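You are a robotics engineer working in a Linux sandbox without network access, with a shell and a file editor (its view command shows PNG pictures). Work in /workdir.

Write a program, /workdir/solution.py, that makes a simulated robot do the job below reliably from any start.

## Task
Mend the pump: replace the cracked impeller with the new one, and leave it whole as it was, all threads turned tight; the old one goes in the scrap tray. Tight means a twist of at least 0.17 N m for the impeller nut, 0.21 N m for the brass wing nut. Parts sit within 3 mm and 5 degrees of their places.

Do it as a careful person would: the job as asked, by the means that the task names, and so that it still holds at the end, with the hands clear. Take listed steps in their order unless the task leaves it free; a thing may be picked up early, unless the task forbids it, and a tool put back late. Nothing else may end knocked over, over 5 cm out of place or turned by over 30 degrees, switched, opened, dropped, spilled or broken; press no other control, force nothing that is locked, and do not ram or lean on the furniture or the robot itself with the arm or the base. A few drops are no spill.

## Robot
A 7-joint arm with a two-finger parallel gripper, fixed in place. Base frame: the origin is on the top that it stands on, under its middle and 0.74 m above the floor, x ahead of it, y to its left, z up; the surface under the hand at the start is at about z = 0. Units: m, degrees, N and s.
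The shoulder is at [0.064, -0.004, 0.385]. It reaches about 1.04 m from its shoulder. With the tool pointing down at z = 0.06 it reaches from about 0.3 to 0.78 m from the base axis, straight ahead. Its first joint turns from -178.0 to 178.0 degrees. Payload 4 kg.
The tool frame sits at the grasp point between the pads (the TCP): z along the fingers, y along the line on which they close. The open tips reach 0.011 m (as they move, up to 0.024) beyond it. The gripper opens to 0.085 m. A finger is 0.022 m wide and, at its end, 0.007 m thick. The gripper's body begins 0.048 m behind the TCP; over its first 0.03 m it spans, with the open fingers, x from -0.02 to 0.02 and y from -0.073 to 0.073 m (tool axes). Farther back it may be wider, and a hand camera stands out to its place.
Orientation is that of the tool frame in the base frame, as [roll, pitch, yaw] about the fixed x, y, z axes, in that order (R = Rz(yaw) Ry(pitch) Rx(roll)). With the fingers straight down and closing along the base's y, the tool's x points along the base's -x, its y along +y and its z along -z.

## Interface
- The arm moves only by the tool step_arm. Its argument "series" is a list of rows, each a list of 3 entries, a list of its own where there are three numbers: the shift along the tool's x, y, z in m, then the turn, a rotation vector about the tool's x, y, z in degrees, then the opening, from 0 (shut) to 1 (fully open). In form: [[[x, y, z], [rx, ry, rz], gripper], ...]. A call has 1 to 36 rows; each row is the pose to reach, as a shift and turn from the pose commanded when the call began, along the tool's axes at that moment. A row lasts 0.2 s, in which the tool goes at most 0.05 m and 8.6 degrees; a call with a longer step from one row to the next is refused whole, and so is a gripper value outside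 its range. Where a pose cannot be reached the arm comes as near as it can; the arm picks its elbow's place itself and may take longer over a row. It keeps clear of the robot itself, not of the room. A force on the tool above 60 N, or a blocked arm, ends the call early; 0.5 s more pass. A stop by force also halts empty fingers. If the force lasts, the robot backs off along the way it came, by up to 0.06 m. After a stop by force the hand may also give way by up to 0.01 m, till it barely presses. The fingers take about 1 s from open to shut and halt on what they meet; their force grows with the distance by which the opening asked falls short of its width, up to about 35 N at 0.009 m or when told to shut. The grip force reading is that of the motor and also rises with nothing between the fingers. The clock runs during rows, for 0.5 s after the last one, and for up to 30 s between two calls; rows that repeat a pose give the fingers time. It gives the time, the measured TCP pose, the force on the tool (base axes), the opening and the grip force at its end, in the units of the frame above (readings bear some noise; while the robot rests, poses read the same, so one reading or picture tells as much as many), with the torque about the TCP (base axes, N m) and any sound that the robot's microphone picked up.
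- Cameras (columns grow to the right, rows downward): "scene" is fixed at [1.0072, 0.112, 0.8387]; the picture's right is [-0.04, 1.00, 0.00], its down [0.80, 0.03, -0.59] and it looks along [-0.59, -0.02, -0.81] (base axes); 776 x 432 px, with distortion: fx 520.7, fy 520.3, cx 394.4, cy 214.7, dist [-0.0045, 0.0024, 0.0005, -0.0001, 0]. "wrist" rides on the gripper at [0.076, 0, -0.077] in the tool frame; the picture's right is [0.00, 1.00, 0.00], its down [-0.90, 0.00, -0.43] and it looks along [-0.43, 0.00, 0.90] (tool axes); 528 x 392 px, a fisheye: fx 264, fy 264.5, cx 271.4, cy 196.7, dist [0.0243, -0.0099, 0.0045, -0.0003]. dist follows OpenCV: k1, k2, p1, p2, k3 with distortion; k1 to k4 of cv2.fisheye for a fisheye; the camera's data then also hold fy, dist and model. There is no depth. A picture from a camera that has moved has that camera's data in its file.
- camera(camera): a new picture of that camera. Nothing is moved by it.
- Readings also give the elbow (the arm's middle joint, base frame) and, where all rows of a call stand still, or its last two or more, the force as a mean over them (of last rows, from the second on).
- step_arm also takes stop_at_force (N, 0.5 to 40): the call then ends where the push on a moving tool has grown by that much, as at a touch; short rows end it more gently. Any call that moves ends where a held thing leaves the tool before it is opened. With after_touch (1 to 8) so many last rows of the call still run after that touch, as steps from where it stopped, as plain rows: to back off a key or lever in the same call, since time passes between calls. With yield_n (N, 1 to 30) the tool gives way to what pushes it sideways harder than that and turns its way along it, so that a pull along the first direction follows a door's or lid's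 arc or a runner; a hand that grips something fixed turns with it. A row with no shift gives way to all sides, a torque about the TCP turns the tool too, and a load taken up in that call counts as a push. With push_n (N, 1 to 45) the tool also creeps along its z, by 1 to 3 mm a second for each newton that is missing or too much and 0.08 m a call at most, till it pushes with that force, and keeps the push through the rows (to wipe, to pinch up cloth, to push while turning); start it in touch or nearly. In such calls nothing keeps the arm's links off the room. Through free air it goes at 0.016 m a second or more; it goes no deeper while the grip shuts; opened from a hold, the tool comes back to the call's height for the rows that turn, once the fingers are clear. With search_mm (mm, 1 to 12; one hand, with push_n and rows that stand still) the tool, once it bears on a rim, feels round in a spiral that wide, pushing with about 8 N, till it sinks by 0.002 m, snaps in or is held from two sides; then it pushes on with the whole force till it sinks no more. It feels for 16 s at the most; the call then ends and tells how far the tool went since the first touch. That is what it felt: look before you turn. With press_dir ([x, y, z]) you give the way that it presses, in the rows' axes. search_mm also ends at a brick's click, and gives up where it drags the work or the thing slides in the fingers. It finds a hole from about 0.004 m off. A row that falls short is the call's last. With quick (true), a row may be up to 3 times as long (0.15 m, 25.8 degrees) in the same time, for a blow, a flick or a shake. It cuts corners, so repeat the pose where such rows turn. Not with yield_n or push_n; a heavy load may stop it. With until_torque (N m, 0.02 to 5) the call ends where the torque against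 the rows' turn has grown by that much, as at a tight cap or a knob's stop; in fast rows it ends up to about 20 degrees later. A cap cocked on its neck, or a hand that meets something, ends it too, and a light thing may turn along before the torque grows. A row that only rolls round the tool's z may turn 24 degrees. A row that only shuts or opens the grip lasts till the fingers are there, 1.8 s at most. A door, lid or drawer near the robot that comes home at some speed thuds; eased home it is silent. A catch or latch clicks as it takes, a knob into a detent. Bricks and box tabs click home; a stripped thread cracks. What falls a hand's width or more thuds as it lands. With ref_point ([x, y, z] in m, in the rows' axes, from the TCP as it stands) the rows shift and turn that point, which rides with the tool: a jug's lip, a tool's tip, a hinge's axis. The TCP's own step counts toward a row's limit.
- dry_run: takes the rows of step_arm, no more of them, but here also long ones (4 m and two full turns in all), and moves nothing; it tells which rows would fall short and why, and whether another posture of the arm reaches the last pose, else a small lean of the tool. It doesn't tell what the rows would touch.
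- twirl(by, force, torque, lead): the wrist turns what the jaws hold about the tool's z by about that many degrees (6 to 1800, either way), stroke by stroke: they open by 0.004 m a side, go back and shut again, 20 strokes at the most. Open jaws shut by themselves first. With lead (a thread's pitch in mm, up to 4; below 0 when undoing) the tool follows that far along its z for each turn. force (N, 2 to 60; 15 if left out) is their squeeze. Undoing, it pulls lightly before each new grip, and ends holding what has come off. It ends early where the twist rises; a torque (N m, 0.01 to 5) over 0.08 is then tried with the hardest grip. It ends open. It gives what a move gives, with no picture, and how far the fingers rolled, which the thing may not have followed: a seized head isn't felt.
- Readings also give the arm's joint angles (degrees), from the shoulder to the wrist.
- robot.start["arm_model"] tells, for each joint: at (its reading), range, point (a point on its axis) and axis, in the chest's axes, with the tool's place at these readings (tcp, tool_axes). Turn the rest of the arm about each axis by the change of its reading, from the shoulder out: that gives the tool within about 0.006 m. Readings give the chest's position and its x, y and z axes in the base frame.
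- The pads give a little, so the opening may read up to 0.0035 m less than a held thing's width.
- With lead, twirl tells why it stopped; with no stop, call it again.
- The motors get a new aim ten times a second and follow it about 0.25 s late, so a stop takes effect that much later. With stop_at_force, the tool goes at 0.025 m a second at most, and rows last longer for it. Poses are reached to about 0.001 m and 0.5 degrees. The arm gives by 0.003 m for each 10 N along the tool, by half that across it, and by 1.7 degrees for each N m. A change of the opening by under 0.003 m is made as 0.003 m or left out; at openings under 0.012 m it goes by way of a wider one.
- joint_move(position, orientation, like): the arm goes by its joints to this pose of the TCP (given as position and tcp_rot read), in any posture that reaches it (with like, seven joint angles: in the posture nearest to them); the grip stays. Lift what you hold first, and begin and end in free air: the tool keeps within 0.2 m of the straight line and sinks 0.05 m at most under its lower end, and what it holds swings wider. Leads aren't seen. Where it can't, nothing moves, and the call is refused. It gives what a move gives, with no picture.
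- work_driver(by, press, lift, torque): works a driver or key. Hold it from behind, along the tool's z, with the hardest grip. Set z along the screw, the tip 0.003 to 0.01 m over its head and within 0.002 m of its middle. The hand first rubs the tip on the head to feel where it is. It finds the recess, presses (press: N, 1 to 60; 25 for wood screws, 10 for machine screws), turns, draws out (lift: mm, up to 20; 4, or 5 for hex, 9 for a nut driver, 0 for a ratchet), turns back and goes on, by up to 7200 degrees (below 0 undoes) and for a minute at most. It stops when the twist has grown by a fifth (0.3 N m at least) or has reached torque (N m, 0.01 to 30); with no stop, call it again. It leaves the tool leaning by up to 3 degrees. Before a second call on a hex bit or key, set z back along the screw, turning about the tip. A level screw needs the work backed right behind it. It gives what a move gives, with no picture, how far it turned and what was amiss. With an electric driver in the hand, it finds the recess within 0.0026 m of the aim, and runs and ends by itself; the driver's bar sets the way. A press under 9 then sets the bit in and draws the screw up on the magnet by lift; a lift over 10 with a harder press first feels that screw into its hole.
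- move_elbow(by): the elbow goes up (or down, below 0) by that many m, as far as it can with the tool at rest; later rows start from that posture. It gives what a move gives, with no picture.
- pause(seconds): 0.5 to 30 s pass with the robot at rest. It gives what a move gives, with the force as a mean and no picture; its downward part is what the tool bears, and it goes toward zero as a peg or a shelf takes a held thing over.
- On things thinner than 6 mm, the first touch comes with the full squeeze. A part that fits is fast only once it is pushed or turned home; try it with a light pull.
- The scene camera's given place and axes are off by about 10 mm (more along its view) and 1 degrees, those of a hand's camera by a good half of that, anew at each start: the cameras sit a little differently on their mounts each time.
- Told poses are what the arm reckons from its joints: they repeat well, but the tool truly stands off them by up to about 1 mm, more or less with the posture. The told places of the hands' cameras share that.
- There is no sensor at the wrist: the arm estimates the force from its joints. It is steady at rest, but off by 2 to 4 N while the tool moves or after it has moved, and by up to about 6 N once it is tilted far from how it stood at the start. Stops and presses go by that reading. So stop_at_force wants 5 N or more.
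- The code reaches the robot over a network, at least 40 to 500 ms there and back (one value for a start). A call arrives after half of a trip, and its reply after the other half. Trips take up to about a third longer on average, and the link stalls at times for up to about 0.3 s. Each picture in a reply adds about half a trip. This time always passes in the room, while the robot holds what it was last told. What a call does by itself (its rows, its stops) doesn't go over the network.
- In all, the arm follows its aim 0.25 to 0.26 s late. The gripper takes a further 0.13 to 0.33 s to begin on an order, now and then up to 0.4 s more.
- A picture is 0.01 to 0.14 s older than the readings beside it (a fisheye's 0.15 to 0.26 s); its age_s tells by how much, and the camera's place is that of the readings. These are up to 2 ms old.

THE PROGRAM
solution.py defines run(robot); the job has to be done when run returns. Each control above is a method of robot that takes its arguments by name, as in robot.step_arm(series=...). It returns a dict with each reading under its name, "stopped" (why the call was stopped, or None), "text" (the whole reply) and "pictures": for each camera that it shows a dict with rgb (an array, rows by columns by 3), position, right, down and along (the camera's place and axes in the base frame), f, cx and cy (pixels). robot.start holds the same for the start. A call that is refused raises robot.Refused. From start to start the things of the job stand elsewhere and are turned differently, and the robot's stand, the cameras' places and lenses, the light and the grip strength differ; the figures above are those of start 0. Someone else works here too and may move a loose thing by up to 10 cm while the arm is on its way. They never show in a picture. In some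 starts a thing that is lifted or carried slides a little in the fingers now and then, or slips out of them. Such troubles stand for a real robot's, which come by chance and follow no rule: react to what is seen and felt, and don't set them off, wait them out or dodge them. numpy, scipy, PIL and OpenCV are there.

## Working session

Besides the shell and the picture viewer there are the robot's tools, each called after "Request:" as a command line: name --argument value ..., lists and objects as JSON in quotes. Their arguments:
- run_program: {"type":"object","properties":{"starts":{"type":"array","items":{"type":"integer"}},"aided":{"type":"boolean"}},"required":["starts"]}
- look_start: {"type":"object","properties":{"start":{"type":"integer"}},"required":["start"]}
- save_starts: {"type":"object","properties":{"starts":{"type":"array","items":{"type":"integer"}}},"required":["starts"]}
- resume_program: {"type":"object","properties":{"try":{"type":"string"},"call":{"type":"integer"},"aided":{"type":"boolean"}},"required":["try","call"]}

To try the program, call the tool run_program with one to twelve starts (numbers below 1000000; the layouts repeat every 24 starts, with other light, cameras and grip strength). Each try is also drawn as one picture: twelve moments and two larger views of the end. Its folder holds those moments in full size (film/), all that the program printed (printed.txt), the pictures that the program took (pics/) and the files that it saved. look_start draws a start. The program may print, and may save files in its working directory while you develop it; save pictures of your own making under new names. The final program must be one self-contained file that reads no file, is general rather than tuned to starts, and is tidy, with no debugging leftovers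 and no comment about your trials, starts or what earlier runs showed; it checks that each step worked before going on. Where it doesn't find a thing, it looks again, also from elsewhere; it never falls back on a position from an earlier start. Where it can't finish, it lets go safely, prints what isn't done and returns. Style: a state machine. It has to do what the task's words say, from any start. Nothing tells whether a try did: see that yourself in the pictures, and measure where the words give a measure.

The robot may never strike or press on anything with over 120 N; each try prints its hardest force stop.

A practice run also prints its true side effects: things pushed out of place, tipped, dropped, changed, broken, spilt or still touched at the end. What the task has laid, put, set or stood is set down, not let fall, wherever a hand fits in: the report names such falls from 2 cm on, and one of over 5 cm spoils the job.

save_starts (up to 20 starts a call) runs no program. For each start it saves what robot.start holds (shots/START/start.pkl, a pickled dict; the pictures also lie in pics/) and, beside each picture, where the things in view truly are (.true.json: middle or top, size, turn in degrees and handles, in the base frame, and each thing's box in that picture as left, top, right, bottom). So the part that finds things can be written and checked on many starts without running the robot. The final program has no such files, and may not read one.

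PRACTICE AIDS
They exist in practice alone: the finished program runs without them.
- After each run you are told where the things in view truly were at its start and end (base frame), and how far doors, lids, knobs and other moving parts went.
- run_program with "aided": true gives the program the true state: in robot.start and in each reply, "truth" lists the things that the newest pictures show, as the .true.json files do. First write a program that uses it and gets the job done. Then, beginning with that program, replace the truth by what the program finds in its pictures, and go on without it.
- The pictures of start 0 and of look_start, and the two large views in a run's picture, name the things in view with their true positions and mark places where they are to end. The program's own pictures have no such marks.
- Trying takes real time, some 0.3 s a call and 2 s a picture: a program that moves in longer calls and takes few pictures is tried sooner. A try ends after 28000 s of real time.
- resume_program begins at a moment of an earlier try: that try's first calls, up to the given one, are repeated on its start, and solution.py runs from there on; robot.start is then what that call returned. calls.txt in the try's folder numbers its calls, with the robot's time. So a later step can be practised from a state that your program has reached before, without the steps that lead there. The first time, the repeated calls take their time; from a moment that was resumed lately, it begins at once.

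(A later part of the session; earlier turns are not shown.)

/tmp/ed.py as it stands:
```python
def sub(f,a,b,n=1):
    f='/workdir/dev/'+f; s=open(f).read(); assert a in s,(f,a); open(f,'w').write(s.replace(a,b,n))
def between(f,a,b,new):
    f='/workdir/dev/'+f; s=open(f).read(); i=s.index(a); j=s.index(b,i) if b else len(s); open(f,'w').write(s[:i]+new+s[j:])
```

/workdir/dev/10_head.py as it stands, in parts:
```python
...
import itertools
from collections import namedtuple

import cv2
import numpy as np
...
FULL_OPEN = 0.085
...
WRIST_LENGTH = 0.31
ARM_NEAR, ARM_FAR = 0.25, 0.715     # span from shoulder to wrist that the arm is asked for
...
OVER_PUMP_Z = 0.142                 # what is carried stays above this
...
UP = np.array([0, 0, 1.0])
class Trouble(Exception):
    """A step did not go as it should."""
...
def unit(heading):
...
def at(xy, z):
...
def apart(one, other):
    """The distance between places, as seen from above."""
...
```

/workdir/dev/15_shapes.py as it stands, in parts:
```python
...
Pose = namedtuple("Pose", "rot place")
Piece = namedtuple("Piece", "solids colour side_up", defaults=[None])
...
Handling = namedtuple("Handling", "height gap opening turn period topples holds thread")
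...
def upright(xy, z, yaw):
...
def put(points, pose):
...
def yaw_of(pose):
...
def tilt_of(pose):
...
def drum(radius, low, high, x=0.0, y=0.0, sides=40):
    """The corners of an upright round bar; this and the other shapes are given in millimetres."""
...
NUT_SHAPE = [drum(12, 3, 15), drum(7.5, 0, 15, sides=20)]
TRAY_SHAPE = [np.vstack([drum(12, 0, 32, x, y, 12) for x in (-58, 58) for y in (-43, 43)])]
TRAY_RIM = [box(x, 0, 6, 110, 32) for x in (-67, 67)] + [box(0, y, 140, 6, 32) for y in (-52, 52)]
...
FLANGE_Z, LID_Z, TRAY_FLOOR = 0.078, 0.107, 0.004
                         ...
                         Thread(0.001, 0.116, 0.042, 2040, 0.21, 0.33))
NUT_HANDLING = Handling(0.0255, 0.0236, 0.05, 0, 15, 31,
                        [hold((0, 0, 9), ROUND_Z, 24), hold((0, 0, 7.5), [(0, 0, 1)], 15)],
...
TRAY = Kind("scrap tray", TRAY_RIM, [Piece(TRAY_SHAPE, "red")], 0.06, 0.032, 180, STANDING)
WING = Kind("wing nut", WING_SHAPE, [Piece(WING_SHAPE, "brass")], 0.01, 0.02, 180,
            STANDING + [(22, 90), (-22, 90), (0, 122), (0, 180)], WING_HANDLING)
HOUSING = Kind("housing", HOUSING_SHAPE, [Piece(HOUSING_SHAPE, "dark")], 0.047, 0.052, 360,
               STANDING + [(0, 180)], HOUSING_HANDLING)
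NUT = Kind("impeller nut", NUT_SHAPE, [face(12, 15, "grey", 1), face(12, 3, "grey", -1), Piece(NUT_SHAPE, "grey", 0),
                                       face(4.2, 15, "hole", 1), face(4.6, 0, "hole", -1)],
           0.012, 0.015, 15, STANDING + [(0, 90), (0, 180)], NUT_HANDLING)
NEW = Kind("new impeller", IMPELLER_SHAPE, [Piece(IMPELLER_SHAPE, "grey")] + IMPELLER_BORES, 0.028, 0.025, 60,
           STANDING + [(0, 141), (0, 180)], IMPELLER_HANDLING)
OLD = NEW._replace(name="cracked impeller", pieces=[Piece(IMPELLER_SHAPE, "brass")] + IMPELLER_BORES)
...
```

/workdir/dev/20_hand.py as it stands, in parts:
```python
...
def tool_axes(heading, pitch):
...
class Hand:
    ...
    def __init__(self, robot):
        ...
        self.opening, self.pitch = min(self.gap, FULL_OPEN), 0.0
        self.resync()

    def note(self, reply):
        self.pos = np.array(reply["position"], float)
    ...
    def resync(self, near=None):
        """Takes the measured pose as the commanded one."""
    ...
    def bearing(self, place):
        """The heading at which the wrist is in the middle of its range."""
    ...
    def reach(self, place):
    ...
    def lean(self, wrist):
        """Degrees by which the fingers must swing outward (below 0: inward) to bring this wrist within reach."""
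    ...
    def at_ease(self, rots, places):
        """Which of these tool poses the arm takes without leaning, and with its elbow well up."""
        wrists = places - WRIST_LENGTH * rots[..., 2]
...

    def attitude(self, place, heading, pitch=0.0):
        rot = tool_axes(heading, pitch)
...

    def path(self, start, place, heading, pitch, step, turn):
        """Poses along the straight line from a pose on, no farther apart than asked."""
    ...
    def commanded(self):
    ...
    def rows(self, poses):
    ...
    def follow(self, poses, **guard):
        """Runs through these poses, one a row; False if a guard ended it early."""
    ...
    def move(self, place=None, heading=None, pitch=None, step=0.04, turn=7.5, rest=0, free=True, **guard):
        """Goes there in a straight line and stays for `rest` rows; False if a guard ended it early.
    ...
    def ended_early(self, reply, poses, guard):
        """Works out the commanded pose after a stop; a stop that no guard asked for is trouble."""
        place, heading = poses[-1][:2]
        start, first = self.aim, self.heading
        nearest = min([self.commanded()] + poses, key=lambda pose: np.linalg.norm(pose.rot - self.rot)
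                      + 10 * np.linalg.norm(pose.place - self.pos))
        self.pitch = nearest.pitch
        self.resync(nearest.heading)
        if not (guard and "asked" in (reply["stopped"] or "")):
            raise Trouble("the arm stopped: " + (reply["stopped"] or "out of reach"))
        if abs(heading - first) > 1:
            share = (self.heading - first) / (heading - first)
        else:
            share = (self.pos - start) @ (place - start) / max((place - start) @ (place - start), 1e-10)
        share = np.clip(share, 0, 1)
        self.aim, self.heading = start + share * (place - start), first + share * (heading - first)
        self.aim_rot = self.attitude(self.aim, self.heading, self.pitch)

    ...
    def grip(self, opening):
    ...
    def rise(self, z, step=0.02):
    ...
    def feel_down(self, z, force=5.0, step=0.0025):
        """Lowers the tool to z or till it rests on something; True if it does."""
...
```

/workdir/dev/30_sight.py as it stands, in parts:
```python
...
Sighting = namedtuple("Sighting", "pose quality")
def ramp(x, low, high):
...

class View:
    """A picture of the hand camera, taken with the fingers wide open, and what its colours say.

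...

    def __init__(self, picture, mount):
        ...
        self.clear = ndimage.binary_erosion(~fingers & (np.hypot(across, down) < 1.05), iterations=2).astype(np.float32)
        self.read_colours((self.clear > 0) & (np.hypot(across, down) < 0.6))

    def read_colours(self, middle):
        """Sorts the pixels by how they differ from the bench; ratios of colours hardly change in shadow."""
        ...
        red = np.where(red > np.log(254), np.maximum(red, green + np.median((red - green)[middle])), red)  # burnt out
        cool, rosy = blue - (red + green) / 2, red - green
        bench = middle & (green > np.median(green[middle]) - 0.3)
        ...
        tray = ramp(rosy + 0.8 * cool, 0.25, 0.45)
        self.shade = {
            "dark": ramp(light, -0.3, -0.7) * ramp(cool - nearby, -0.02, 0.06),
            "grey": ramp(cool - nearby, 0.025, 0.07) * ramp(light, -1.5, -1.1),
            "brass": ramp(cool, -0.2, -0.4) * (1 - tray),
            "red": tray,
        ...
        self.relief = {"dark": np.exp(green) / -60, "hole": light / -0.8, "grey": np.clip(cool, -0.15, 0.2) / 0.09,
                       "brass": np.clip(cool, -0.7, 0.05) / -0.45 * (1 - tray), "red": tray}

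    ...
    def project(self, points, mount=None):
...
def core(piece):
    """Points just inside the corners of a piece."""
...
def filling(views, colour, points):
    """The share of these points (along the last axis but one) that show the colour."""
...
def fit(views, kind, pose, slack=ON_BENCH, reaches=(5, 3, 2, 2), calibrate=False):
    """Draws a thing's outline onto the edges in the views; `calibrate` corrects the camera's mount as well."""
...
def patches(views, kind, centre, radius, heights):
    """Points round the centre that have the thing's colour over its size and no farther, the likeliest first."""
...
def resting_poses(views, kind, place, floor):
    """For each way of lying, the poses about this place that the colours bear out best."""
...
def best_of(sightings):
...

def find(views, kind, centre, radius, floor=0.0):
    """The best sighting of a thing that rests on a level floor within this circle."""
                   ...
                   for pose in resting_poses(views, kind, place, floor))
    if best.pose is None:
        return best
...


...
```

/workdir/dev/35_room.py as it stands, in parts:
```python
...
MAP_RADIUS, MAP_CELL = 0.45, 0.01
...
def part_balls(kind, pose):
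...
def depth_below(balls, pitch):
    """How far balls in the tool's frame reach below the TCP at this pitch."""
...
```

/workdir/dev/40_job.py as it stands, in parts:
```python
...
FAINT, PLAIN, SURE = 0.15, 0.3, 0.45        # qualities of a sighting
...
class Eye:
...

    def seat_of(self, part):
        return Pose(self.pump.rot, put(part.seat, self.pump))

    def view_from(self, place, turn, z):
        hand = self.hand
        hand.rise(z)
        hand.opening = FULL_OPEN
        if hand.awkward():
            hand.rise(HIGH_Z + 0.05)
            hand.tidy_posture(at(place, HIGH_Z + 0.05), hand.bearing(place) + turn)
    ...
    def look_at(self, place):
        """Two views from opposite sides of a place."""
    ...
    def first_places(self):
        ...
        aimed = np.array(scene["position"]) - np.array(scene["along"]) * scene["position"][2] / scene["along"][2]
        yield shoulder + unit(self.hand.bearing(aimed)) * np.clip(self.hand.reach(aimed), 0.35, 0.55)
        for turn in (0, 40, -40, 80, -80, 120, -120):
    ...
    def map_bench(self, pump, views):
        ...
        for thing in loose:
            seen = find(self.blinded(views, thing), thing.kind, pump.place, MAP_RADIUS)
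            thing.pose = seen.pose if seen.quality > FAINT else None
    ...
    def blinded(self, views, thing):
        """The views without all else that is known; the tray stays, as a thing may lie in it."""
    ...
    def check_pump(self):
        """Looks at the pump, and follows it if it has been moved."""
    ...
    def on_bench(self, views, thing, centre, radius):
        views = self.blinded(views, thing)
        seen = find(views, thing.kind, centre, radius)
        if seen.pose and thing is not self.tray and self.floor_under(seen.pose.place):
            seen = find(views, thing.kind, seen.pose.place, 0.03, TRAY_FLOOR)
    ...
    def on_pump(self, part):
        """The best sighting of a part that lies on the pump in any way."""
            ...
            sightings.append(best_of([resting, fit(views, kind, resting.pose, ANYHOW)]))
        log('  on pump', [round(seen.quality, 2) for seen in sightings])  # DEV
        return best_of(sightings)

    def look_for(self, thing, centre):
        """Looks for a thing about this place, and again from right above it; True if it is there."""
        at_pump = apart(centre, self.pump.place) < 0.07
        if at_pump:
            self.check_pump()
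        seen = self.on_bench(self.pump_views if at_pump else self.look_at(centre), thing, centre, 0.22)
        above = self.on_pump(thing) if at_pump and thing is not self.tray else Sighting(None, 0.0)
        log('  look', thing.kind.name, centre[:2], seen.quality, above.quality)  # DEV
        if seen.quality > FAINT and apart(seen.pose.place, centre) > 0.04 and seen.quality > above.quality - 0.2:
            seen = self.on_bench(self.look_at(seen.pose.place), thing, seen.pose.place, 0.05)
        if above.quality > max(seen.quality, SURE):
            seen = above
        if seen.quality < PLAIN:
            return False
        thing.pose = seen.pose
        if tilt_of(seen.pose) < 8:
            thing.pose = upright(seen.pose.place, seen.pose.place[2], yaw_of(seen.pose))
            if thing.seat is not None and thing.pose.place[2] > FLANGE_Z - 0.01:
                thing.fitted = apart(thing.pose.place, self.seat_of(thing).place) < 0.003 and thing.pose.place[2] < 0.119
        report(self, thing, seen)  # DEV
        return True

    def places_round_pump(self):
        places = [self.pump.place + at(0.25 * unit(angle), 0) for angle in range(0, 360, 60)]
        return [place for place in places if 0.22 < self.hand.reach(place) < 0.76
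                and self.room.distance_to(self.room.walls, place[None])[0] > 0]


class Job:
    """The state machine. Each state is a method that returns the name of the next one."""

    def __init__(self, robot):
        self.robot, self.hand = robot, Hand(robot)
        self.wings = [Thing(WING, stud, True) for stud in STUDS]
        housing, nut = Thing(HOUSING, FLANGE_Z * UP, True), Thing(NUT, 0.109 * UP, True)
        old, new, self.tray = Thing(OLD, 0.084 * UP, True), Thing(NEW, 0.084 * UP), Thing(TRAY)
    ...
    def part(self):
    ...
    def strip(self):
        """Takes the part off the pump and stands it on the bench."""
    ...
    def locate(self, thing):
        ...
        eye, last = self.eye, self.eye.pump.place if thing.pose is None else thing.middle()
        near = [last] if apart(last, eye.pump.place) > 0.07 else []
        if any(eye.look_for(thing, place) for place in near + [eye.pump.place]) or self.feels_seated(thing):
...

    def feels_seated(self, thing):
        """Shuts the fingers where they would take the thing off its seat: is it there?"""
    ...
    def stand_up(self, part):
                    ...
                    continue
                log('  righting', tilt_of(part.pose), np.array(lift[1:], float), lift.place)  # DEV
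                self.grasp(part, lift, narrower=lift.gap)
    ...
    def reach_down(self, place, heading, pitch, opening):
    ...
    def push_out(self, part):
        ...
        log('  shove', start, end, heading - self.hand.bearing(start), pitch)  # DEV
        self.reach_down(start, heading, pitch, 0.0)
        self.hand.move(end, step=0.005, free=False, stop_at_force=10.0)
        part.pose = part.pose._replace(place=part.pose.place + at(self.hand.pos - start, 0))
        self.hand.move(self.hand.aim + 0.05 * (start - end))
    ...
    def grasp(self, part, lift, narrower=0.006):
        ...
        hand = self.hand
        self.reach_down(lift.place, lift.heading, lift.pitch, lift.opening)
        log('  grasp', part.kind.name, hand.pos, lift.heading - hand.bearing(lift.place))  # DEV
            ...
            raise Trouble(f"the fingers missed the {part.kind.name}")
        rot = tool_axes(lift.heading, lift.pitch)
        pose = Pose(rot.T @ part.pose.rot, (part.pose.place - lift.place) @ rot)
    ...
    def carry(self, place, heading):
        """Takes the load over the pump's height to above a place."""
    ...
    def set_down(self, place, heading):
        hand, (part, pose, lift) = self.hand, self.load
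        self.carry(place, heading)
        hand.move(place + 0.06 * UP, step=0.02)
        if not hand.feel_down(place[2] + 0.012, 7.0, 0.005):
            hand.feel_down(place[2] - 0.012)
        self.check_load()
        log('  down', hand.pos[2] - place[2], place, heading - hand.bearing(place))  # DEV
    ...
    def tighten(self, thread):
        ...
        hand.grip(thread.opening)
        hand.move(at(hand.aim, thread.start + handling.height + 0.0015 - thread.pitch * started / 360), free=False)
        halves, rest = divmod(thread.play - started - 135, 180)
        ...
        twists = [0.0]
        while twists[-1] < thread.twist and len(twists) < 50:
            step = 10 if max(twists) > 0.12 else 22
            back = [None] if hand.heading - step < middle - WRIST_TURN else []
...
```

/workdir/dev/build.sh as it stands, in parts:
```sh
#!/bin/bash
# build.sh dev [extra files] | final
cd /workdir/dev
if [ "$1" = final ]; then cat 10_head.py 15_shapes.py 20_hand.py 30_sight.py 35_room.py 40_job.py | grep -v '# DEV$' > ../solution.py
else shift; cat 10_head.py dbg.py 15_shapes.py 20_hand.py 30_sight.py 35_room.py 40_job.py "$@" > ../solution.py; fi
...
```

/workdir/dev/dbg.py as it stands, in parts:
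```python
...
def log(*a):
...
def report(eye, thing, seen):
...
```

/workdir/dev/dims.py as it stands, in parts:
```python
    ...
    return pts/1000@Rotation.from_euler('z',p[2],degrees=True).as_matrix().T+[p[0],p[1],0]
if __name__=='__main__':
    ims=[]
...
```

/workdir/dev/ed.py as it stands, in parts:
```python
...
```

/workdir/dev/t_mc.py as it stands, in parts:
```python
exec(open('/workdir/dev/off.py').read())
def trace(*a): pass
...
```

```bash
cd /workdir; grep -H found runs/025_*/log.txt | grep -E 'q0\.[34]' | grep -v tray | sed 's/runs.025_//; s/.log.txt//' | cut -c1-150; grep -H found runs/025_*/log.txt | python3 -c "
import sys,re
for l in sys.stdin:
    m=re.search(r'ERR \[(.*?)\] yaw (\S+) truetilt (\S+)',l)
    if not m: print('NOTRUTH',l[9:140].strip()); continue
    e=[float(x) for x in m.group(1).split()]; t=float(re.search(r' tilt (\d+)',l).group(1))
    if 'tray' not in l and (max(map(abs,e))>2 or abs(t-float(m.group(3)))>5): print('BAD',l[9:160].strip())
"; head -3 runs/025_start132/log.txt; cat > /tmp/v.py <<'EOF'
exec(open('/workdir/dev/off.py').read())
d='/workdir/runs/025_start132'
m=load(d+'/010_v.pkl')['extra']
vs=[view(d+f'/{n:03d}_v.pkl',m) for n in range(2,8)]
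pump=upright((.3215,.491),0,90)
for p in patches(vs,NEW,pump.place,.45,[.0125])[:8]:
    s=best_of(fit(vs,NEW,q) for q in resting_poses(vs,NEW,p,0)); print(p.round(3),round(s.quality,2),round(tilt_of(s.pose)))
ims=[]
for v in vs[:3]:
    im=v.picture['rgb'][...,::-1].copy()
    for p in ((.395,.276,.013),(.64,.755,.013)): cv2.circle(im,tuple(v.project(np.array([p]))[0].astype(int).tolist()),16,(0,255,0),1)
    ims.append(im)
ims+=[cv2.cvtColor((255*v.shade['grey']*v.clear).astype(np.uint8),cv2.COLOR_GRAY2BGR) for v in vs[:3]]
sheet(ims,3)
EOF
python3 /tmp/v.py
```

```text
start120:  found#51 impeller nut [ 0.3961 -0.0401  0.012 ] tilt 90 q0.46  ERR [-1. -1.  0.] yaw 1 truetilt 90
start122:  found#11 wing nut [0.5116 0.0365 0.01  ] tilt 0 q0.46  ERR [-0. -2.  0.] yaw -1 truetilt 0
start122:  found#55 impeller nut [0.4002 0.0453 0.012 ] tilt 90 q0.37  ERR [-2.  1.  0.] yaw 6 truetilt 90
start122:  found#57 impeller nut [0.4125 0.021  0.012 ] tilt 90 q0.49  ERR [-2.  2.  0.] yaw 5 truetilt 90
start122:  found#71 wing nut [0.5114 0.0364 0.01  ] tilt 0 q0.47  ERR [-1. -2.  0.] yaw -1 truetilt 0
start123:  found#11 wing nut [0.4495 0.0251 0.01  ] tilt 0 q0.44  ERR [1. 0. 0.] yaw 1 truetilt 0
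start126:  found#11 wing nut [0.4718 0.0234 0.01  ] tilt 0 q0.41  ERR [ 2. -1.  0.] yaw -2 truetilt 0
start127:  found#19 wing nut [0.4469 0.0224 0.01  ] tilt 0 q0.45  ERR [-1. -1.  0.] yaw 1 truetilt 0
start127:  found#53 wing nut [0.4471 0.0227 0.01  ] tilt 0 q0.40  ERR [-1. -0.  0.] yaw 2 truetilt 0
start129:  found#11 wing nut [0.2847 0.24   0.01  ] tilt 0 q0.41  ERR [ 2.  0. -0.] yaw 0 truetilt 0
start129:  found#49 wing nut [0.2845 0.2401 0.01  ] tilt 0 q0.32  ERR [1. 0. 0.] yaw 1 truetilt 0
start133:  found#11 wing nut [0.4474 0.024  0.01  ] tilt 0 q0.42  ERR [-1.  0.  0.] yaw -1 truetilt 0
start134:  found#15 wing nut [0.3308 0.3408 0.01  ] tilt 0 q0.49  ERR [-0.  1. -0.] yaw 1 truetilt 0
start134:  found#19 wing nut [0.3306 0.3409 0.01  ] tilt 0 q0.48  ERR [-0.  1. -0.] yaw 2 truetilt 0
start134:  found#63 wing nut [0.331  0.3408 0.01  ] tilt 0 q0.41  ERR [-0.  1.  0.] yaw 1 truetilt 0
== survey wing nut 0.0
survey 0.5883 [0.3216 0.4909 0.    ] 88.8851 [ 7.2569  0.2574  1.668  -5.0582  0.6803  9.9185]
== next_step wing nut 61.7
[0.663 0.741 0.012] 0.34 180
[0.145 0.685 0.012] 0.26 141
[0.397 0.286 0.012] 0.51 0
[0.285 0.489 0.012] 0.15 141
[0.117 0.58  0.012] 0.18 0
[0.054 0.3   0.012] 0.25 141
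[0.341 0.195 0.012] 0.03 0
[0.075 0.377 0.012] 0.24 0
```

View /workdir/v/t.png

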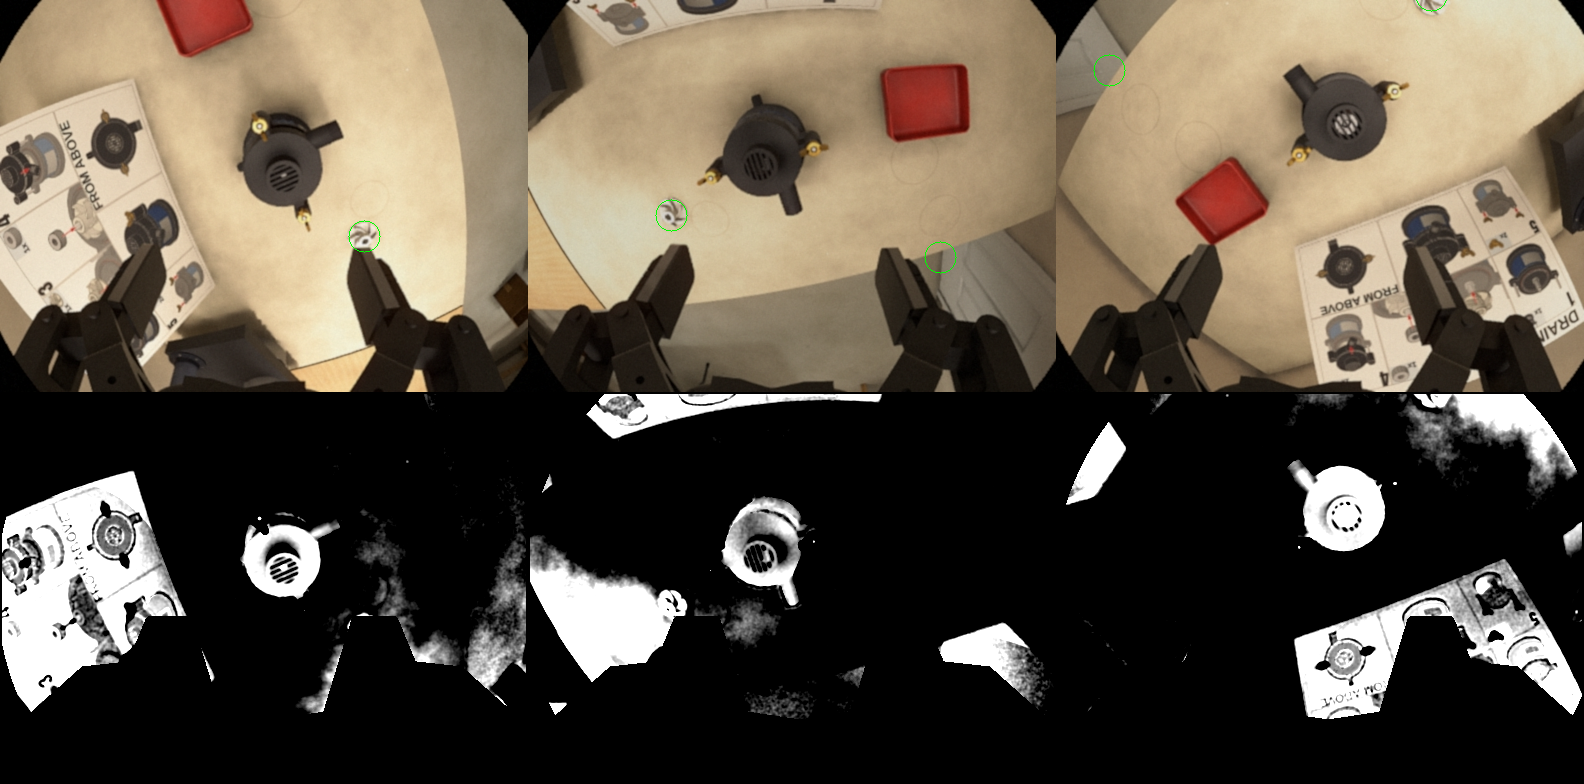

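```bash
cd /workdir; cat > /tmp/v.py <<'EOF'
exec(open('/workdir/dev/off.py').read())
d='/workdir/runs/025_start132'
m=load(d+'/010_v.pkl')['extra']
v=view(d+'/003_v.pkl',m); rgb=cv2.blur(v.picture['rgb'].astype(float),(9,9))
for x,y in ((330,200),(300,230),(200,240),(170,190),(120,190),(100,215),(80,230),(60,215),(100,260),(30,200),(144,205)):
    r,g,b=rgb[y,x]; print((x,y),rgb[y,x].round(), 'cool %.3f'%(np.log(b+6)-(np.log(r+6)+np.log(g+6))/2),'b/g %.3f r/g %.3f'%(np.log((b+6)/(g+6)),np.log((r+6)/(g+6))), v.shade['grey'][y,x].round(2), v.shade['bench'][y,x].round(2))
# brightness of the bench over all runs
for d in sorted(glob.glob('/workdir/runs/02[45]_*')):
    v=view(d+'/003_v.pkl',m); p=v.picture['rgb'][(v.clear>0)&(v.shade['bench']>.5)]
    print(d[-8:],np.median(p,0),np.percentile(p,97,axis=0),v.picture['rgb'].reshape(-1,3).max(0))
EOF
python3 /tmp/v.py
```

```text
(330, 200) [198. 175. 137.] cool -0.293 b/g -0.236 r/g 0.115 0.0 1.0
(300, 230) [200. 178. 140.] cool -0.288 b/g -0.231 r/g 0.115 0.0 1.0
(200, 240) [212. 195. 160.] cool -0.232 b/g -0.193 r/g 0.078 0.38 0.0
(170, 190) [205. 184. 146.] cool -0.272 b/g -0.221 r/g 0.103 0.0 1.0
(120, 190) [208. 191. 156.] cool -0.242 b/g -0.201 r/g 0.082 0.09 0.19
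(100, 215) [211. 206. 179.] cool -0.149 b/g -0.137 r/g 0.024 1.0 0.0
(80, 230) [211. 206. 178.] cool -0.152 b/g -0.140 r/g 0.025 1.0 0.0
(60, 215) [210. 201. 170.] cool -0.182 b/g -0.160 r/g 0.042 1.0 0.0
(100, 260) [213. 204. 172.] cool -0.183 b/g -0.162 r/g 0.041 1.0 0.0
(30, 200) [208. 198. 167.] cool -0.191 b/g -0.166 r/g 0.049 1.0 0.0
(144, 205) [155. 142. 123.] cool -0.180 b/g -0.138 r/g 0.085 1.0 0.0
4_start1 [200. 181. 149.] [254. 235. 196.] [255 255 241]
4_start5 [194. 180. 142.] [240. 226. 181.] [255 255 235]
4_start8 [180. 164. 136.] [222. 206. 172.] [248 238 228]
start120 [153. 146. 121.] [216. 208. 175.] [232 234 219]
start122 [216. 188. 145.] [255. 235. 189.] [255 255 255]
start123 [166. 154. 130.] [209. 198. 169.] [226 222 211]
start124 [181. 159. 124.] [234. 211. 167.] [252 237 212]
start126 [196. 186. 147.] [241. 234. 188.] [255 255 255]
start127 [214. 205. 185.] [251. 247. 231.] [255 255 255]
start129 [196. 180. 149.] [245. 231. 197.] [255 246 235]
start130 [205. 192. 160.] [255. 250. 211.] [255 255 223]
start131 [173. 168. 144.] [222. 220. 192.] [250 247 241]
start132 [179. 155. 121.] [208. 186. 149.] [218 213 203]
start133 [179. 165. 133.] [232. 217. 177.] [244 230 208]
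start134 [198. 184. 151.] [237. 226. 191.] [255 252 240]
```

```bash
cd /workdir; cat > /tmp/e.py <<'EOF'
exec(open('/workdir/dev/ed.py').read())
between('30_sight.py','''    def read_colours(''','''        cool, rosy = blue''','''    def restore_highlights(self, middle):
        """Where the green or the red is burnt out, it is made up from the next colour, as the bench round it has it."""
        for k in (1, 0):
            this, following = self.logs[..., k], self.logs[..., k + 1]
            around = cv2.medianBlur(np.clip(120 * (following - 4), 0, 255).astype(np.uint8), 61) / 120 + 4
            restored = np.minimum(following, around) + np.median((this - following)[middle])
            self.logs[..., k] = np.where(this > this.max() - 0.05, np.maximum(this, restored), this)

    def read_colours(self, middle):
        """Sorts the pixels by how they differ from the bench; ratios of colours hardly change in shadow."""
        red, green, blue = np.moveaxis(self.logs, 2, 0)
''')
sub('30_sight.py','''        self.read_colours((self.clear > 0) & (np.hypot(across, down) < 0.6))
''','''        self.logs = np.log(cv2.GaussianBlur(picture["rgb"].astype(np.float32), (0, 0), 0.8) + 6)
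        middle = (self.clear > 0) & (np.hypot(across, down) < 0.6)
        self.restore_highlights(middle)
        self.read_colours(middle)
''')
EOF
cp dev/30_sight.py /tmp/30_old.py; python3 /tmp/e.py; cat > /tmp/v.py <<'EOF'
exec(open('/workdir/dev/off.py').read())
d='/workdir/runs/025_start132'
m=load(d+'/010_v.pkl')['extra']
vs=[view(d+f'/{n:03d}_v.pkl',m) for n in range(2,8)]
pump=upright((.3215,.491),0,90)
for p in patches(vs,NEW,pump.place,.45,[.0125])[:8]:
    s=best_of(fit(vs,NEW,q) for q in resting_poses(vs,NEW,p,0)); print(p.round(3),round(s.quality,2),round(tilt_of(s.pose)))
ims=[cv2.cvtColor((255*v.shade['grey']*v.clear).astype(np.uint8),cv2.COLOR_GRAY2BGR) for v in vs[:3]]
top=np.hstack(ims)
ims=[]
d='/workdir/runs/025_start129'; m=load(d+'/010_v.pkl')['extra']
n=int([l for l in open(d+'/log.txt') if 'found' in l and 'tray' in l][0].split('#')[1].split()[0])
for kind,n,c in ((TRAY,n,(.293,.549)),(WING,49,(.2845,.24))):
    vs=[view(d+f'/{k:03d}_v.pkl',m) for k in (n-1,n)]
    s=find(vs,kind,np.array(c),.05); print(s.quality, filling(vs,kind.pieces[0].colour,put(core(kind.pieces[0]),s.pose)))
    ims+=[show(v,kind,s.pose,396) for v in vs]
cv2.imwrite('/workdir/v/t.png',np.vstack([top,np.hstack(ims)]))
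EOF
python3 /tmp/v.py
```

```text
[0.663 0.741 0.012] 0.34 180
[0.397 0.279 0.012] 0.54 0
[0.145 0.685 0.012] 0.28 141
[0.285 0.489 0.012] 0.15 141
[0.054 0.3   0.012] 0.26 141
[0.075 0.377 0.012] 0.25 0
[0.11  0.573 0.012] 0.18 141
[0.096 0.538 0.012] 0.09 141
0.46596545 0.9868134
0.31549242 0.444992
```

View /workdir/v/t.png

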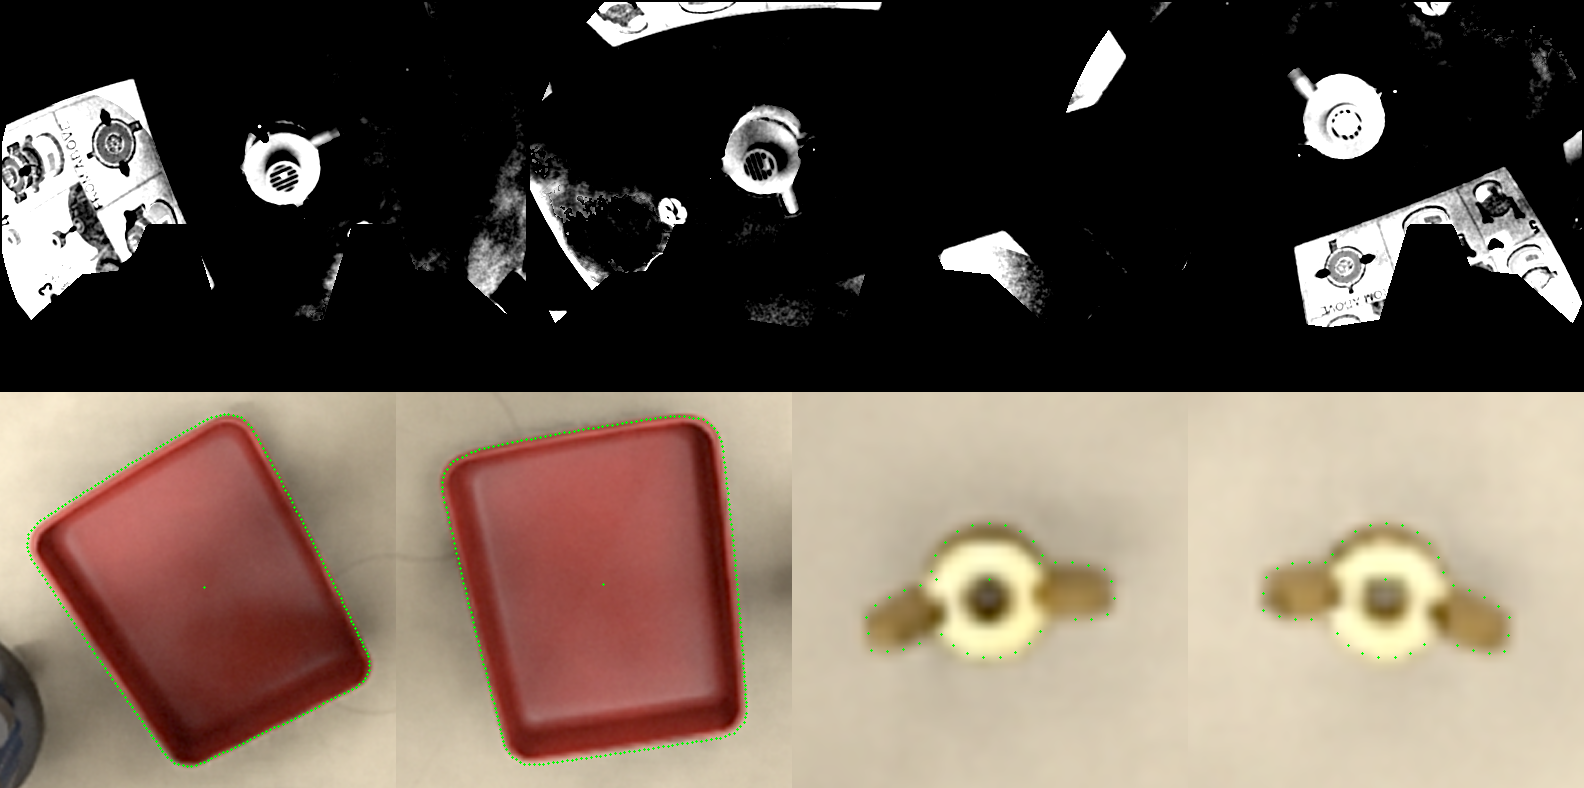

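```bash
cd /workdir; cat > /tmp/e.py <<'EOF'
exec(open('/workdir/dev/ed.py').read())
sub('30_sight.py','''        self.shade = {
''','''        glint = ramp(green - local_median(green), 0.1, 0.2) * (green > self.top - 0.1) * ramp(cool, 0.08, 0.02)
        self.shade = {
''')
sub('30_sight.py','"brass": ramp(cool, -0.2, -0.4) * (1 - tray),','"brass": np.maximum(ramp(cool, -0.2, -0.4), glint) * (1 - tray),')
sub('30_sight.py','''"brass": np.clip(cool, -0.7, 0.05) / -0.45 * (1 - tray), "red": tray}''','''"brass": np.maximum(np.clip(cool, -0.7, 0.05) / -0.45, glint - 0.1) * (1 - tray), "red": tray}''')
between('30_sight.py','''    def restore_highlights(''','''    def read_colours(''','''    def restore_highlights(self, middle):
        """Where the green or the red is burnt out, it is made up from the next colour, as the bench round it has it."""
        for k in (1, 0):
            this, following = self.logs[..., k], self.logs[..., k + 1]
            restored = np.minimum(following, local_median(following)) + np.median((this - following)[middle])
            self.logs[..., k] = np.where(this > this.max() - 0.05, np.maximum(this, restored), this)

''')
sub('30_sight.py','''        self.restore_highlights(middle)
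''','''        self.top = self.logs[..., 1].max()
        self.restore_highlights(middle)
''')
sub('30_sight.py','''class View:''','''def local_median(logs):
    return cv2.medianBlur(np.clip(120 * (logs - 4), 0, 255).astype(np.uint8), 61) / np.float32(120) + 4


class View:''')
EOF
python3 /tmp/e.py; cat > dev/t_re.py <<'EOF'
# re-run the finds of logged runs with the present sight code: python3 t_re.py 'runs/025_*' [kinds]
exec(open('/workdir/dev/off.py').read())
import re
KIND={k.name:k for k in (WING,NUT,NEW,OLD,HOUSING,TRAY)}
def cases(pattern,names=None):
    for d in sorted(glob.glob('/workdir/'+pattern)):
        for l in open(d+'/log.txt'):
            m=re.match(r'  found#(\d+) ([a-z ]+) \[(.*?)\] tilt (\d+) q([\d.]+)',l)
            if m and (not names or m.group(2) in names):
                n=int(m.group(1)); mount=load(d+f'/{n:03d}_v.pkl')['extra']
                yield d[-8:],n,KIND[m.group(2)],np.array(m.group(3).split(),float),float(m.group(4)),float(m.group(5)),[view(d+f'/{k:03d}_v.pkl',mount) for k in (n-1,n)]
if __name__=='__main__':
    out={}
    for d,n,kind,c,tilt,q,vs in cases(sys.argv[1],sys.argv[2].split(',') if len(sys.argv)>2 else None):
        s=find(vs,kind,c,.03,0.004*(kind is OLD))
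        e=np.linalg.norm(put([0,-0.017*(kind is HOUSING),kind.height/2],s.pose)-c)*1000 if s.pose else 99
        out.setdefault(kind.name,[]).append((q,s.quality))
        if e>1.5 or s.quality<q-.08 or abs(tilt_of(s.pose)-tilt)>3: print(d,n,kind.name,'q %.2f -> %.2f moved %.1f tilt %.0f -> %.0f'%(q,s.quality,e,tilt,tilt_of(s.pose) if s.pose else -1))
    for k,v in out.items(): v=np.array(v); print(k,len(v),'min',v.min(0).round(2),'p10',np.percentile(v,10,axis=0).round(2),'mean',v.mean(0).round(2))
EOF
export OMP_NUM_THREADS=1 OPENBLAS_NUM_THREADS=1; cat > /tmp/t.py <<'EOF'
__name__='x'; exec(open('/workdir/dev/t_re.py').read())
C=[(vs,find(vs,TRAY,c,.03).pose) for d,n,kind,c,tilt,q,vs in cases('runs/025_*',['scrap tray'])]
def Q(a,b,r,h,foot):
    S=[np.vstack([drum(r,h-3,h,x,y,12) for x in (r-a,a-r) for y in (r-b,b-r)]+[drum(r,0,1,x,y,12) for x in (r-a+foot,a-r-foot) for y in (r-b+foot,b-r-foot)])]
    K=TRAY._replace(pieces=[Piece(S,'red')]); q=[fit(vs,K,p).quality for vs,p in C]; return np.mean(q),np.min(q)
x=np.array([70,55,12,32,0.]); best=Q(*x); print(best)
for st in (2,1,1,.5):
    for k in range(5):
        for s in (st,-st):
            while True:
                y=x.copy(); y[k]+=s; q=Q(*y)
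                if q[0]>best[0]+.002: x,best=y,q
                else: break
    print(x,best)
EOF
(timeout 500 python3 /tmp/t.py > /tmp/w.txt 2>&1 &); timeout 550 python3 dev/t_re.py 'runs/025_*'; cat /tmp/w.txt
```

```text
start120 35 scrap tray q 0.46 -> 0.47 moved 3.4 tilt 0 -> 0
start122 27 scrap tray q 0.48 -> 0.47 moved 3.1 tilt 0 -> 0
start122 55 impeller nut q 0.37 -> 0.36 moved 3.5 tilt 90 -> 90
start123 27 scrap tray q 0.48 -> 0.51 moved 2.6 tilt 0 -> 0
start124 27 scrap tray q 0.43 -> 0.49 moved 2.6 tilt 0 -> 0
start130 15 wing nut q 0.65 -> 0.00 moved 99.0 tilt 0 -> -1
start130 31 scrap tray q 0.45 -> 0.35 moved 2.5 tilt 0 -> 0
start131 27 scrap tray q 0.56 -> 0.46 moved 0.7 tilt 0 -> 0
start133 27 scrap tray q 0.43 -> 0.43 moved 3.4 tilt 0 -> 0
wing nut 56 min [0.32 0.  ] p10 [0.43 0.51] mean [0.66 0.69]
housing 26 min [0.84 0.84] p10 [0.86 0.86] mean [0.88 0.88]
impeller nut 34 min [0.37 0.36] p10 [0.66 0.66] mean [0.85 0.85]
scrap tray 12 min [0.4  0.35] p10 [0.43 0.4 ] mean [0.47 0.46]
cracked impeller 12 min [0.77 0.77] p10 [0.79 0.79] mean [0.82 0.82]
new impeller 17 min [0.77 0.76] p10 [0.77 0.77] mean [0.8 0.8]
(np.float32(0.46928975), np.float32(0.35469925))
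[68. 53.  8. 32.  0.] (np.float32(0.8696005), np.float32(0.76046383))
[69. 53. 10. 32.  0.] (np.float32(0.9262316), np.float32(0.75921804))
[69. 53. 10. 32.  0.] (np.float32(0.9262316), np.float32(0.75921804))
[69. 53. 10. 32.  0.] (np.float32(0.9262316), np.float32(0.75921804))
```

```bash
cd /workdir; for s in 130 120; do grep -v -E '  pump |twist ' runs/025_start$s/log.txt | grep -A9 TROUBLE | cut -c1-150 | head -42; echo; done
```

```text
TROUBLE strip the arm stopped: stopped in row 3: the held thing left the tool; the commanded pose is now the measured one 310.9
== recover wing nut 310.9
  on pump [np.float32(0.63), np.float32(0.47), np.float32(0.65)]
  look wing nut [ 0.4902 -0.0712] 0.0996 0.6534
  found#15 wing nut [ 0.5535 -0.0718  0.1244] tilt 0 q0.65 fitted ERR [ 1.  0. -2.] yaw -1 truetilt 0
== strip wing nut 330.4
  grasp wing nut [ 0.5522 -0.0713  0.1494] -85.9929
  down 0.0001 [0.6002 0.0188 0.0345] 0.0
  look wing nut [0.6002 0.0188] 0.7608 0.0
  found#19 wing nut [0.6008 0.019  0.01  ] tilt 0 q0.76  ERR [-0.  1.  0.] yaw -0 truetilt 0
--
TROUBLE build the arm stopped: stopped in row 7: the held thing left the tool; the commanded pose is now the measured one 843.3
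== recover housing 843.3
  look housing [ 0.4616 -0.2217] 0.8817 0.0
  found#47 housing [ 0.4585 -0.2379  0.026 ] tilt 0 q0.88  ERR [1. 1. 0.] yaw -0 truetilt 0
  look housing [ 0.4627 -0.2214] 0.874 0.0
  found#49 housing [ 0.4588 -0.2379  0.026 ] tilt 0 q0.87  ERR [1. 1. 0.] yaw -0 truetilt 0
== build housing 872.8
  look housing [ 0.4629 -0.2214] 0.8739 0.0
  found#53 housing [ 0.4587 -0.2378  0.026 ] tilt 0 q0.87  ERR [1. 1. 0.] yaw -0 truetilt 0
  grasp housing [ 0.4623 -0.2216  0.0573] -0.2527
--
TROUBLE build the arm stopped: stopped in row 4: the held thing left the tool; the commanded pose is now the measured one 943.2
== recover wing nut 943.2
  look wing nut [0.391  0.0141] 0.748 0.0
  found#59 wing nut [0.3853 0.0287 0.01  ] tilt 0 q0.75  ERR [-1.  1.  0.] yaw -1 truetilt 0
  look wing nut [0.3853 0.0287] 0.7382 0.0
  found#61 wing nut [0.3853 0.0288 0.01  ] tilt 0 q0.74  ERR [-1.  1.  0.] yaw 0 truetilt 0
== build wing nut 970.3
  look wing nut [0.3853 0.0288] 0.7087 0.0
  found#65 wing nut [0.3851 0.029  0.01  ] tilt 0 q0.71  ERR [-1.  1.  0.] yaw 0 truetilt 0
  grasp wing nut [0.3853 0.0284 0.0339] 13.0829

TROUBLE strip the arm stopped: stopped in row 10: the held thing left the tool; the commanded pose is now the measured one 168.6
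== recover wing nut 168.6
  look wing nut [0.4446 0.046 ] 0.7139 0.0
  found#11 wing nut [0.4393 0.0607 0.01  ] tilt 0 q0.71  ERR [-1. -0.  0.] yaw 1 truetilt 0
  look wing nut [0.4393 0.0607] 0.7384 0.0
  found#13 wing nut [0.4391 0.0608 0.01  ] tilt 0 q0.74  ERR [-1. -0.  0.] yaw 0 truetilt 0
  righting 0.0 [-1.225969e+02 -1.500000e+01  2.560000e-02  3.600000e-03 -1.500000e+01] [0.4365 0.0567 0.0343]
  grasp wing nut [0.4372 0.0566 0.0338] -131.173
  down 0.001 [0.4626 0.0037 0.0343] 0.0
  look wing nut [0.4579 0.0041] 0.7238 0.0
--
TROUBLE build the arm stopped: stopped in row 7: the held thing left the tool; the commanded pose is now the measured one 709.5
== recover impeller nut 709.5
  look impeller nut [0.5175 0.2829] 0.853 0.0
  found#47 impeller nut [0.4995 0.2477 0.0075] tilt 180 q0.85  ERR [-1. -1. -0.] yaw -3 truetilt 180
  look impeller nut [0.4995 0.2477] 0.8734 0.0
  found#49 impeller nut [0.4992 0.2479 0.0075] tilt 180 q0.87  ERR [-1. -1. -0.] yaw -3 truetilt 180
  righting 180.0 [ 6.0e+01 -1.5e+01  4.6e-02  2.4e-02  6.0e+01] [0.5008 0.2507 0.0266]
  grasp impeller nut [0.5012 0.2506 0.0266] 30.3651
  down -0.001 [ 0.4049 -0.0524  0.0223] 122.5065
  look impeller nut [ 0.3981 -0.0361] 0.4597 0.0
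```

```bash
cd /workdir; cat > /tmp/e.py <<'EOF'
exec(open('/workdir/dev/ed.py').read())
sub('15_shapes.py','drum(12, 0, 32, x, y, 12) for x in (-58, 58)','drum(10, 0, 32, x, y, 12) for x in (-59, 59)')
sub('15_shapes.py','Handling(0.0255,','Handling(0.0275,')
sub('40_job.py','handling.height + 0.0015 -','handling.height + 0.001 -')
sub('40_job.py','step = 10 if max(twists) > 0.12 else 22','step = 7 if max(twists) > 0.1 else 18')
sub('40_job.py','len(twists) < 50','len(twists) < 60')
# --- search
between('40_job.py','    def look_for(self, thing, centre):','    def places_round_pump','''    def look_for(self, thing, centre):
        """The best sighting of a thing about this place, checked from right above it.

        It counts for more where the thing was known to be.
        """
        at_pump = apart(centre, self.pump.place) < 0.07
        if at_pump:
            self.check_pump()
        seen = self.on_bench(self.pump_views if at_pump else self.look_at(centre), thing, centre, 0.22)
        above = self.on_pump(thing) if at_pump and thing is not self.tray else Sighting(None, 0.0)
        log('  look', thing.kind.name, centre[:2], seen.quality, above.quality)  # DEV
        if seen.quality > max(FAINT, above.quality - 0.2) and apart(seen.pose.place, centre) > 0.04:
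            seen = self.on_bench(self.look_at(seen.pose.place), thing, seen.pose.place, 0.05)
        if above.quality > max(seen.quality, SURE):
            seen = above
        expected = seen.pose and thing.pose and apart(seen.pose.place, thing.pose.place) < 0.015
        return seen._replace(quality=seen.quality + 0.12 * bool(expected))

    def search(self, thing, places):
        """Looks about one place after another till the thing is seen for sure; gives the best sighting."""
        best = Sighting(None, 0.0)
        for place in places:
            best = best_of([best, self.look_for(thing, place)])
            if best.quality > SURE:
                break
        return best

    def note(self, thing, pose):
        thing.pose = pose
        if tilt_of(pose) < 8:
            thing.pose = upright(pose.place, pose.place[2], yaw_of(pose))
            if thing.seat is not None and FLANGE_Z - 0.01 < pose.place[2] < 0.119:
                thing.fitted = apart(pose.place, self.seat_of(thing).place) < 0.003

''')
between('40_job.py','        near = [last] if apart','    def feels_seated','''        seen = eye.search(thing, ([last] if apart(last, eye.pump.place) > 0.07 else []) + [eye.pump.place])
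        if seen.quality <= SURE:
            if self.feels_seated(thing):
                return
            seen = best_of([seen, eye.search(thing, sorted(eye.places_round_pump(), key=lambda p: apart(p, last)))])
        if seen.quality < PLAIN:
            raise Trouble(f"the {thing.kind.name} is nowhere to be seen")
        eye.note(thing, seen.pose)
        report(eye, thing, seen)  # DEV

''')
sub('40_job.py','''        hand = self.hand
        hand.rise(z)
        hand.opening = FULL_OPEN
''','''        hand = self.hand
        place = hand.shoulder + unit(hand.bearing(place)) * np.clip(hand.reach(place), 0.2, 0.77)
        hand.rise(z)
        hand.opening = FULL_OPEN
''')
sub('40_job.py','''        yield shoulder + unit(self.hand.bearing(aimed))''','''        yield shoulder + unit(self.hand.bearing(aimed))''')
sub('40_job.py','''        views = self.blinded(views, thing)
        seen = find(views, thing.kind, centre, radius)
''','''        views = self.blinded(views, thing)
        seen = find(views, thing.kind, centre, radius, where=self.within_reach)
''')
sub('40_job.py','''seen = find(self.blinded(views, thing), thing.kind, pump.place, MAP_RADIUS)''','''seen = find(self.blinded(views, thing), thing.kind, pump.place, MAP_RADIUS, where=self.within_reach)''')
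sub('40_job.py','''    def seat_of(self, part):''','''    def within_reach(self, place):
        return self.hand.reach(place) < 0.87

    def seat_of(self, part):''')
between('30_sight.py','def find(views','    if best.pose is None','''def find(views, kind, centre, radius, floor=0.0, where=lambda place: True):
    """The best sighting of a thing that rests on a level floor within this circle, where it may be."""
    places = [place for place in patches(views, kind, centre, radius, [floor + kind.height / 2]) if where(place)]
    best = best_of(fit(views, kind, pose) for place in places[:6] for pose in resting_poses(views, kind, place, floor))
''')
# --- poses that failed are not planned again
sub('20_hand.py','''        self.resync()

''','''        self.balked = []
        self.resync()

''')
between('20_hand.py','''        """Which of these tool poses the arm takes''','''    def attitude''','''        """Which of these tool poses the arm takes without leaning, its elbow well up, and has not failed at."""
        wrists = places - WRIST_LENGTH * rots[..., 2]
        nearest = np.interp(rots[..., 2, 2], [-1, -0.5], [ARM_NEAR, 0.38])
        fine = (self.lean(wrists) == 0) & (self.reach(wrists) > nearest)
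        for rot, place in self.balked:
            fine &= (apart(places, place) > 0.02) | (np.linalg.norm(rots - rot, axis=(-1, -2)) > 0.5)
        return fine

    @contextmanager
    def attempt(self, place, heading, pitch):
        """A pose at which the work runs into trouble is not planned again."""
        self.balked.append(Pose(tool_axes(heading, pitch), place))
        yield
        self.balked.pop()

''')
sub('10_head.py','from collections import namedtuple\n','from collections import namedtuple\nfrom contextlib import contextmanager\n')
between('20_hand.py','''        place, heading = poses[-1][:2]
''','''        if abs(heading - first) > 1''','''        place, heading = poses[-1][:2]
        start, first, poses = self.aim, self.heading, [self.commanded()] + poses
        row = np.argmin([np.linalg.norm(pose.rot - self.rot) + 10 * np.linalg.norm(pose.place - self.pos)
                         for pose in poses])
        self.pitch = poses[row].pitch
        self.resync(poses[row].heading)
        if "out of reach" in reply["text"]:
            back = poses[max(row - 3, 0)]
            self.note(self.robot.step_arm(series=self.rows(self.path(self.commanded(), *back[:3], 0.03, 7.5)[:36])))
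            self.pitch = back.pitch
            self.resync(back.heading)
            raise Trouble("the arm does not reach there")
        if not (guard and "asked" in reply["stopped"]):
            raise Trouble("the arm " + reply["stopped"].split(";")[0])
''')
sub('40_job.py','''        self.reach_down(start, heading, pitch, 0.0)
        self.hand.move(end, step=0.005, free=False, stop_at_force=10.0)
''','''        with self.hand.attempt(start, heading, pitch):
            self.reach_down(start, heading, pitch, 0.0)
            self.hand.move(end, step=0.005, free=False, stop_at_force=10.0)
''')
between('40_job.py','''        self.reach_down(lift.place, lift.heading''','''        rot = tool_axes(lift.heading''','''        with hand.attempt(*lift[:3]):
            self.reach_down(*lift[:4])
            log('  grasp', part.kind.name, hand.pos, lift.heading - hand.bearing(lift.place))  # DEV
            if not max(lift.gap - narrower, 0.002) < hand.grip(0) < lift.gap + 0.005:
                raise Trouble(f"the fingers missed the {part.kind.name}")
''')
sub('40_job.py','''        self.carry(place, heading)
        hand.move(place + 0.06 * UP, step=0.02)
        if not hand.feel_down(place[2] + 0.012, 7.0, 0.005):
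            hand.feel_down(place[2] - 0.012)
''','''        with hand.attempt(place, heading, lift.release):
            self.carry(place, heading)
            hand.move(place + 0.06 * UP, step=0.02)
            if not hand.feel_down(place[2] + 0.012, 7.0, 0.005):
                hand.feel_down(place[2] - 0.012)
''')
sub('40_job.py',"np.array(lift[1:], float), lift.place)  # DEV","[round(float(x), 3) for x in lift[1:]], lift.place)  # DEV")
sub('40_job.py',"[round(seen.quality, 2) for","[round(float(seen.quality), 2) for")
EOF
python3 /tmp/e.py; dev/build.sh dev; grep -h '!!' runs/025_start132/log.txt | head -2 | cut -c1-400; sed -n 1,142p dev/drops.py | grep -n -i -B2 -A22 'def drop' | head -70
```

```text
1513 ../solution.py
   !! 619.6 out of reach, approached as far as the arm can: row 11 (row 11: joint 4 at its end (1 is at the shoulder); short by 0.009 m and 0.0 degrees)
   !! 621.5 out of reach, approached as far as the arm can: row 1 (row 1: joint 4 at its end (1 is at the shoulder); short by 0.009 m and 3.0 degrees)
```

```bash
cd /workdir; cat > dev/stage.py <<'EOF'


# ---- practice only: lets go of the load on the way, to rehearse the recovery
MOST_TROUBLES = 60
_carry, _done, _RNG = Job.carry, set(), []
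def _staged(self, place, heading):
    if not _RNG: _RNG.append(np.random.default_rng(int(self.robot.start['pictures']['wrist']['rgb'].sum())))
    rng, hand, (part, pose, lift) = _RNG[0], self.hand, self.load
    key = len(self.steps)
    if key in _done or lift.pitch or lift.release: return _carry(self, place, heading)
    _done.add(key)
    if rng.random() > 0.6: return _carry(self, place, heading)
    z = OVER_PUMP_Z + depth_below(part_balls(part.kind, pose), np.array([0.0])).max()
    hand.rise(z, 0.01)
    pump, here, there = self.eye.pump.place, hand.aim, at(place, z)
    line = np.linspace(here, there, 40)
    want = rng.uniform(0.015, 0.075 + part.kind.radius)
    k = np.argmin(np.abs(apart(line, pump) - want))
    poses = hand.path(hand.commanded(), line[min(k + 3, 39)], hand.heading, 0, 0.012, 7.5)
    poses = poses[:1] * max(0, 4 - len(poses)) + poses
    poses[-3:] = [p._replace(opening=lift.opening) for p in poses[-3:]]
    log('STAGED', part.kind.name, 'at r', apart(line[k], pump))
    hand.follow(poses)
    raise Trouble('staged drop')
Job.carry = _staged
_run = run
def run(robot):
    import builtins
    global print
    print = lambda *a, **k: builtins.print(*a, **k) if k or not str(a[0]).startswith('Trouble in') else None
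    _run(robot)
EOF
dev/build.sh dev stage.py
```

```text
1544 ../solution.py
```

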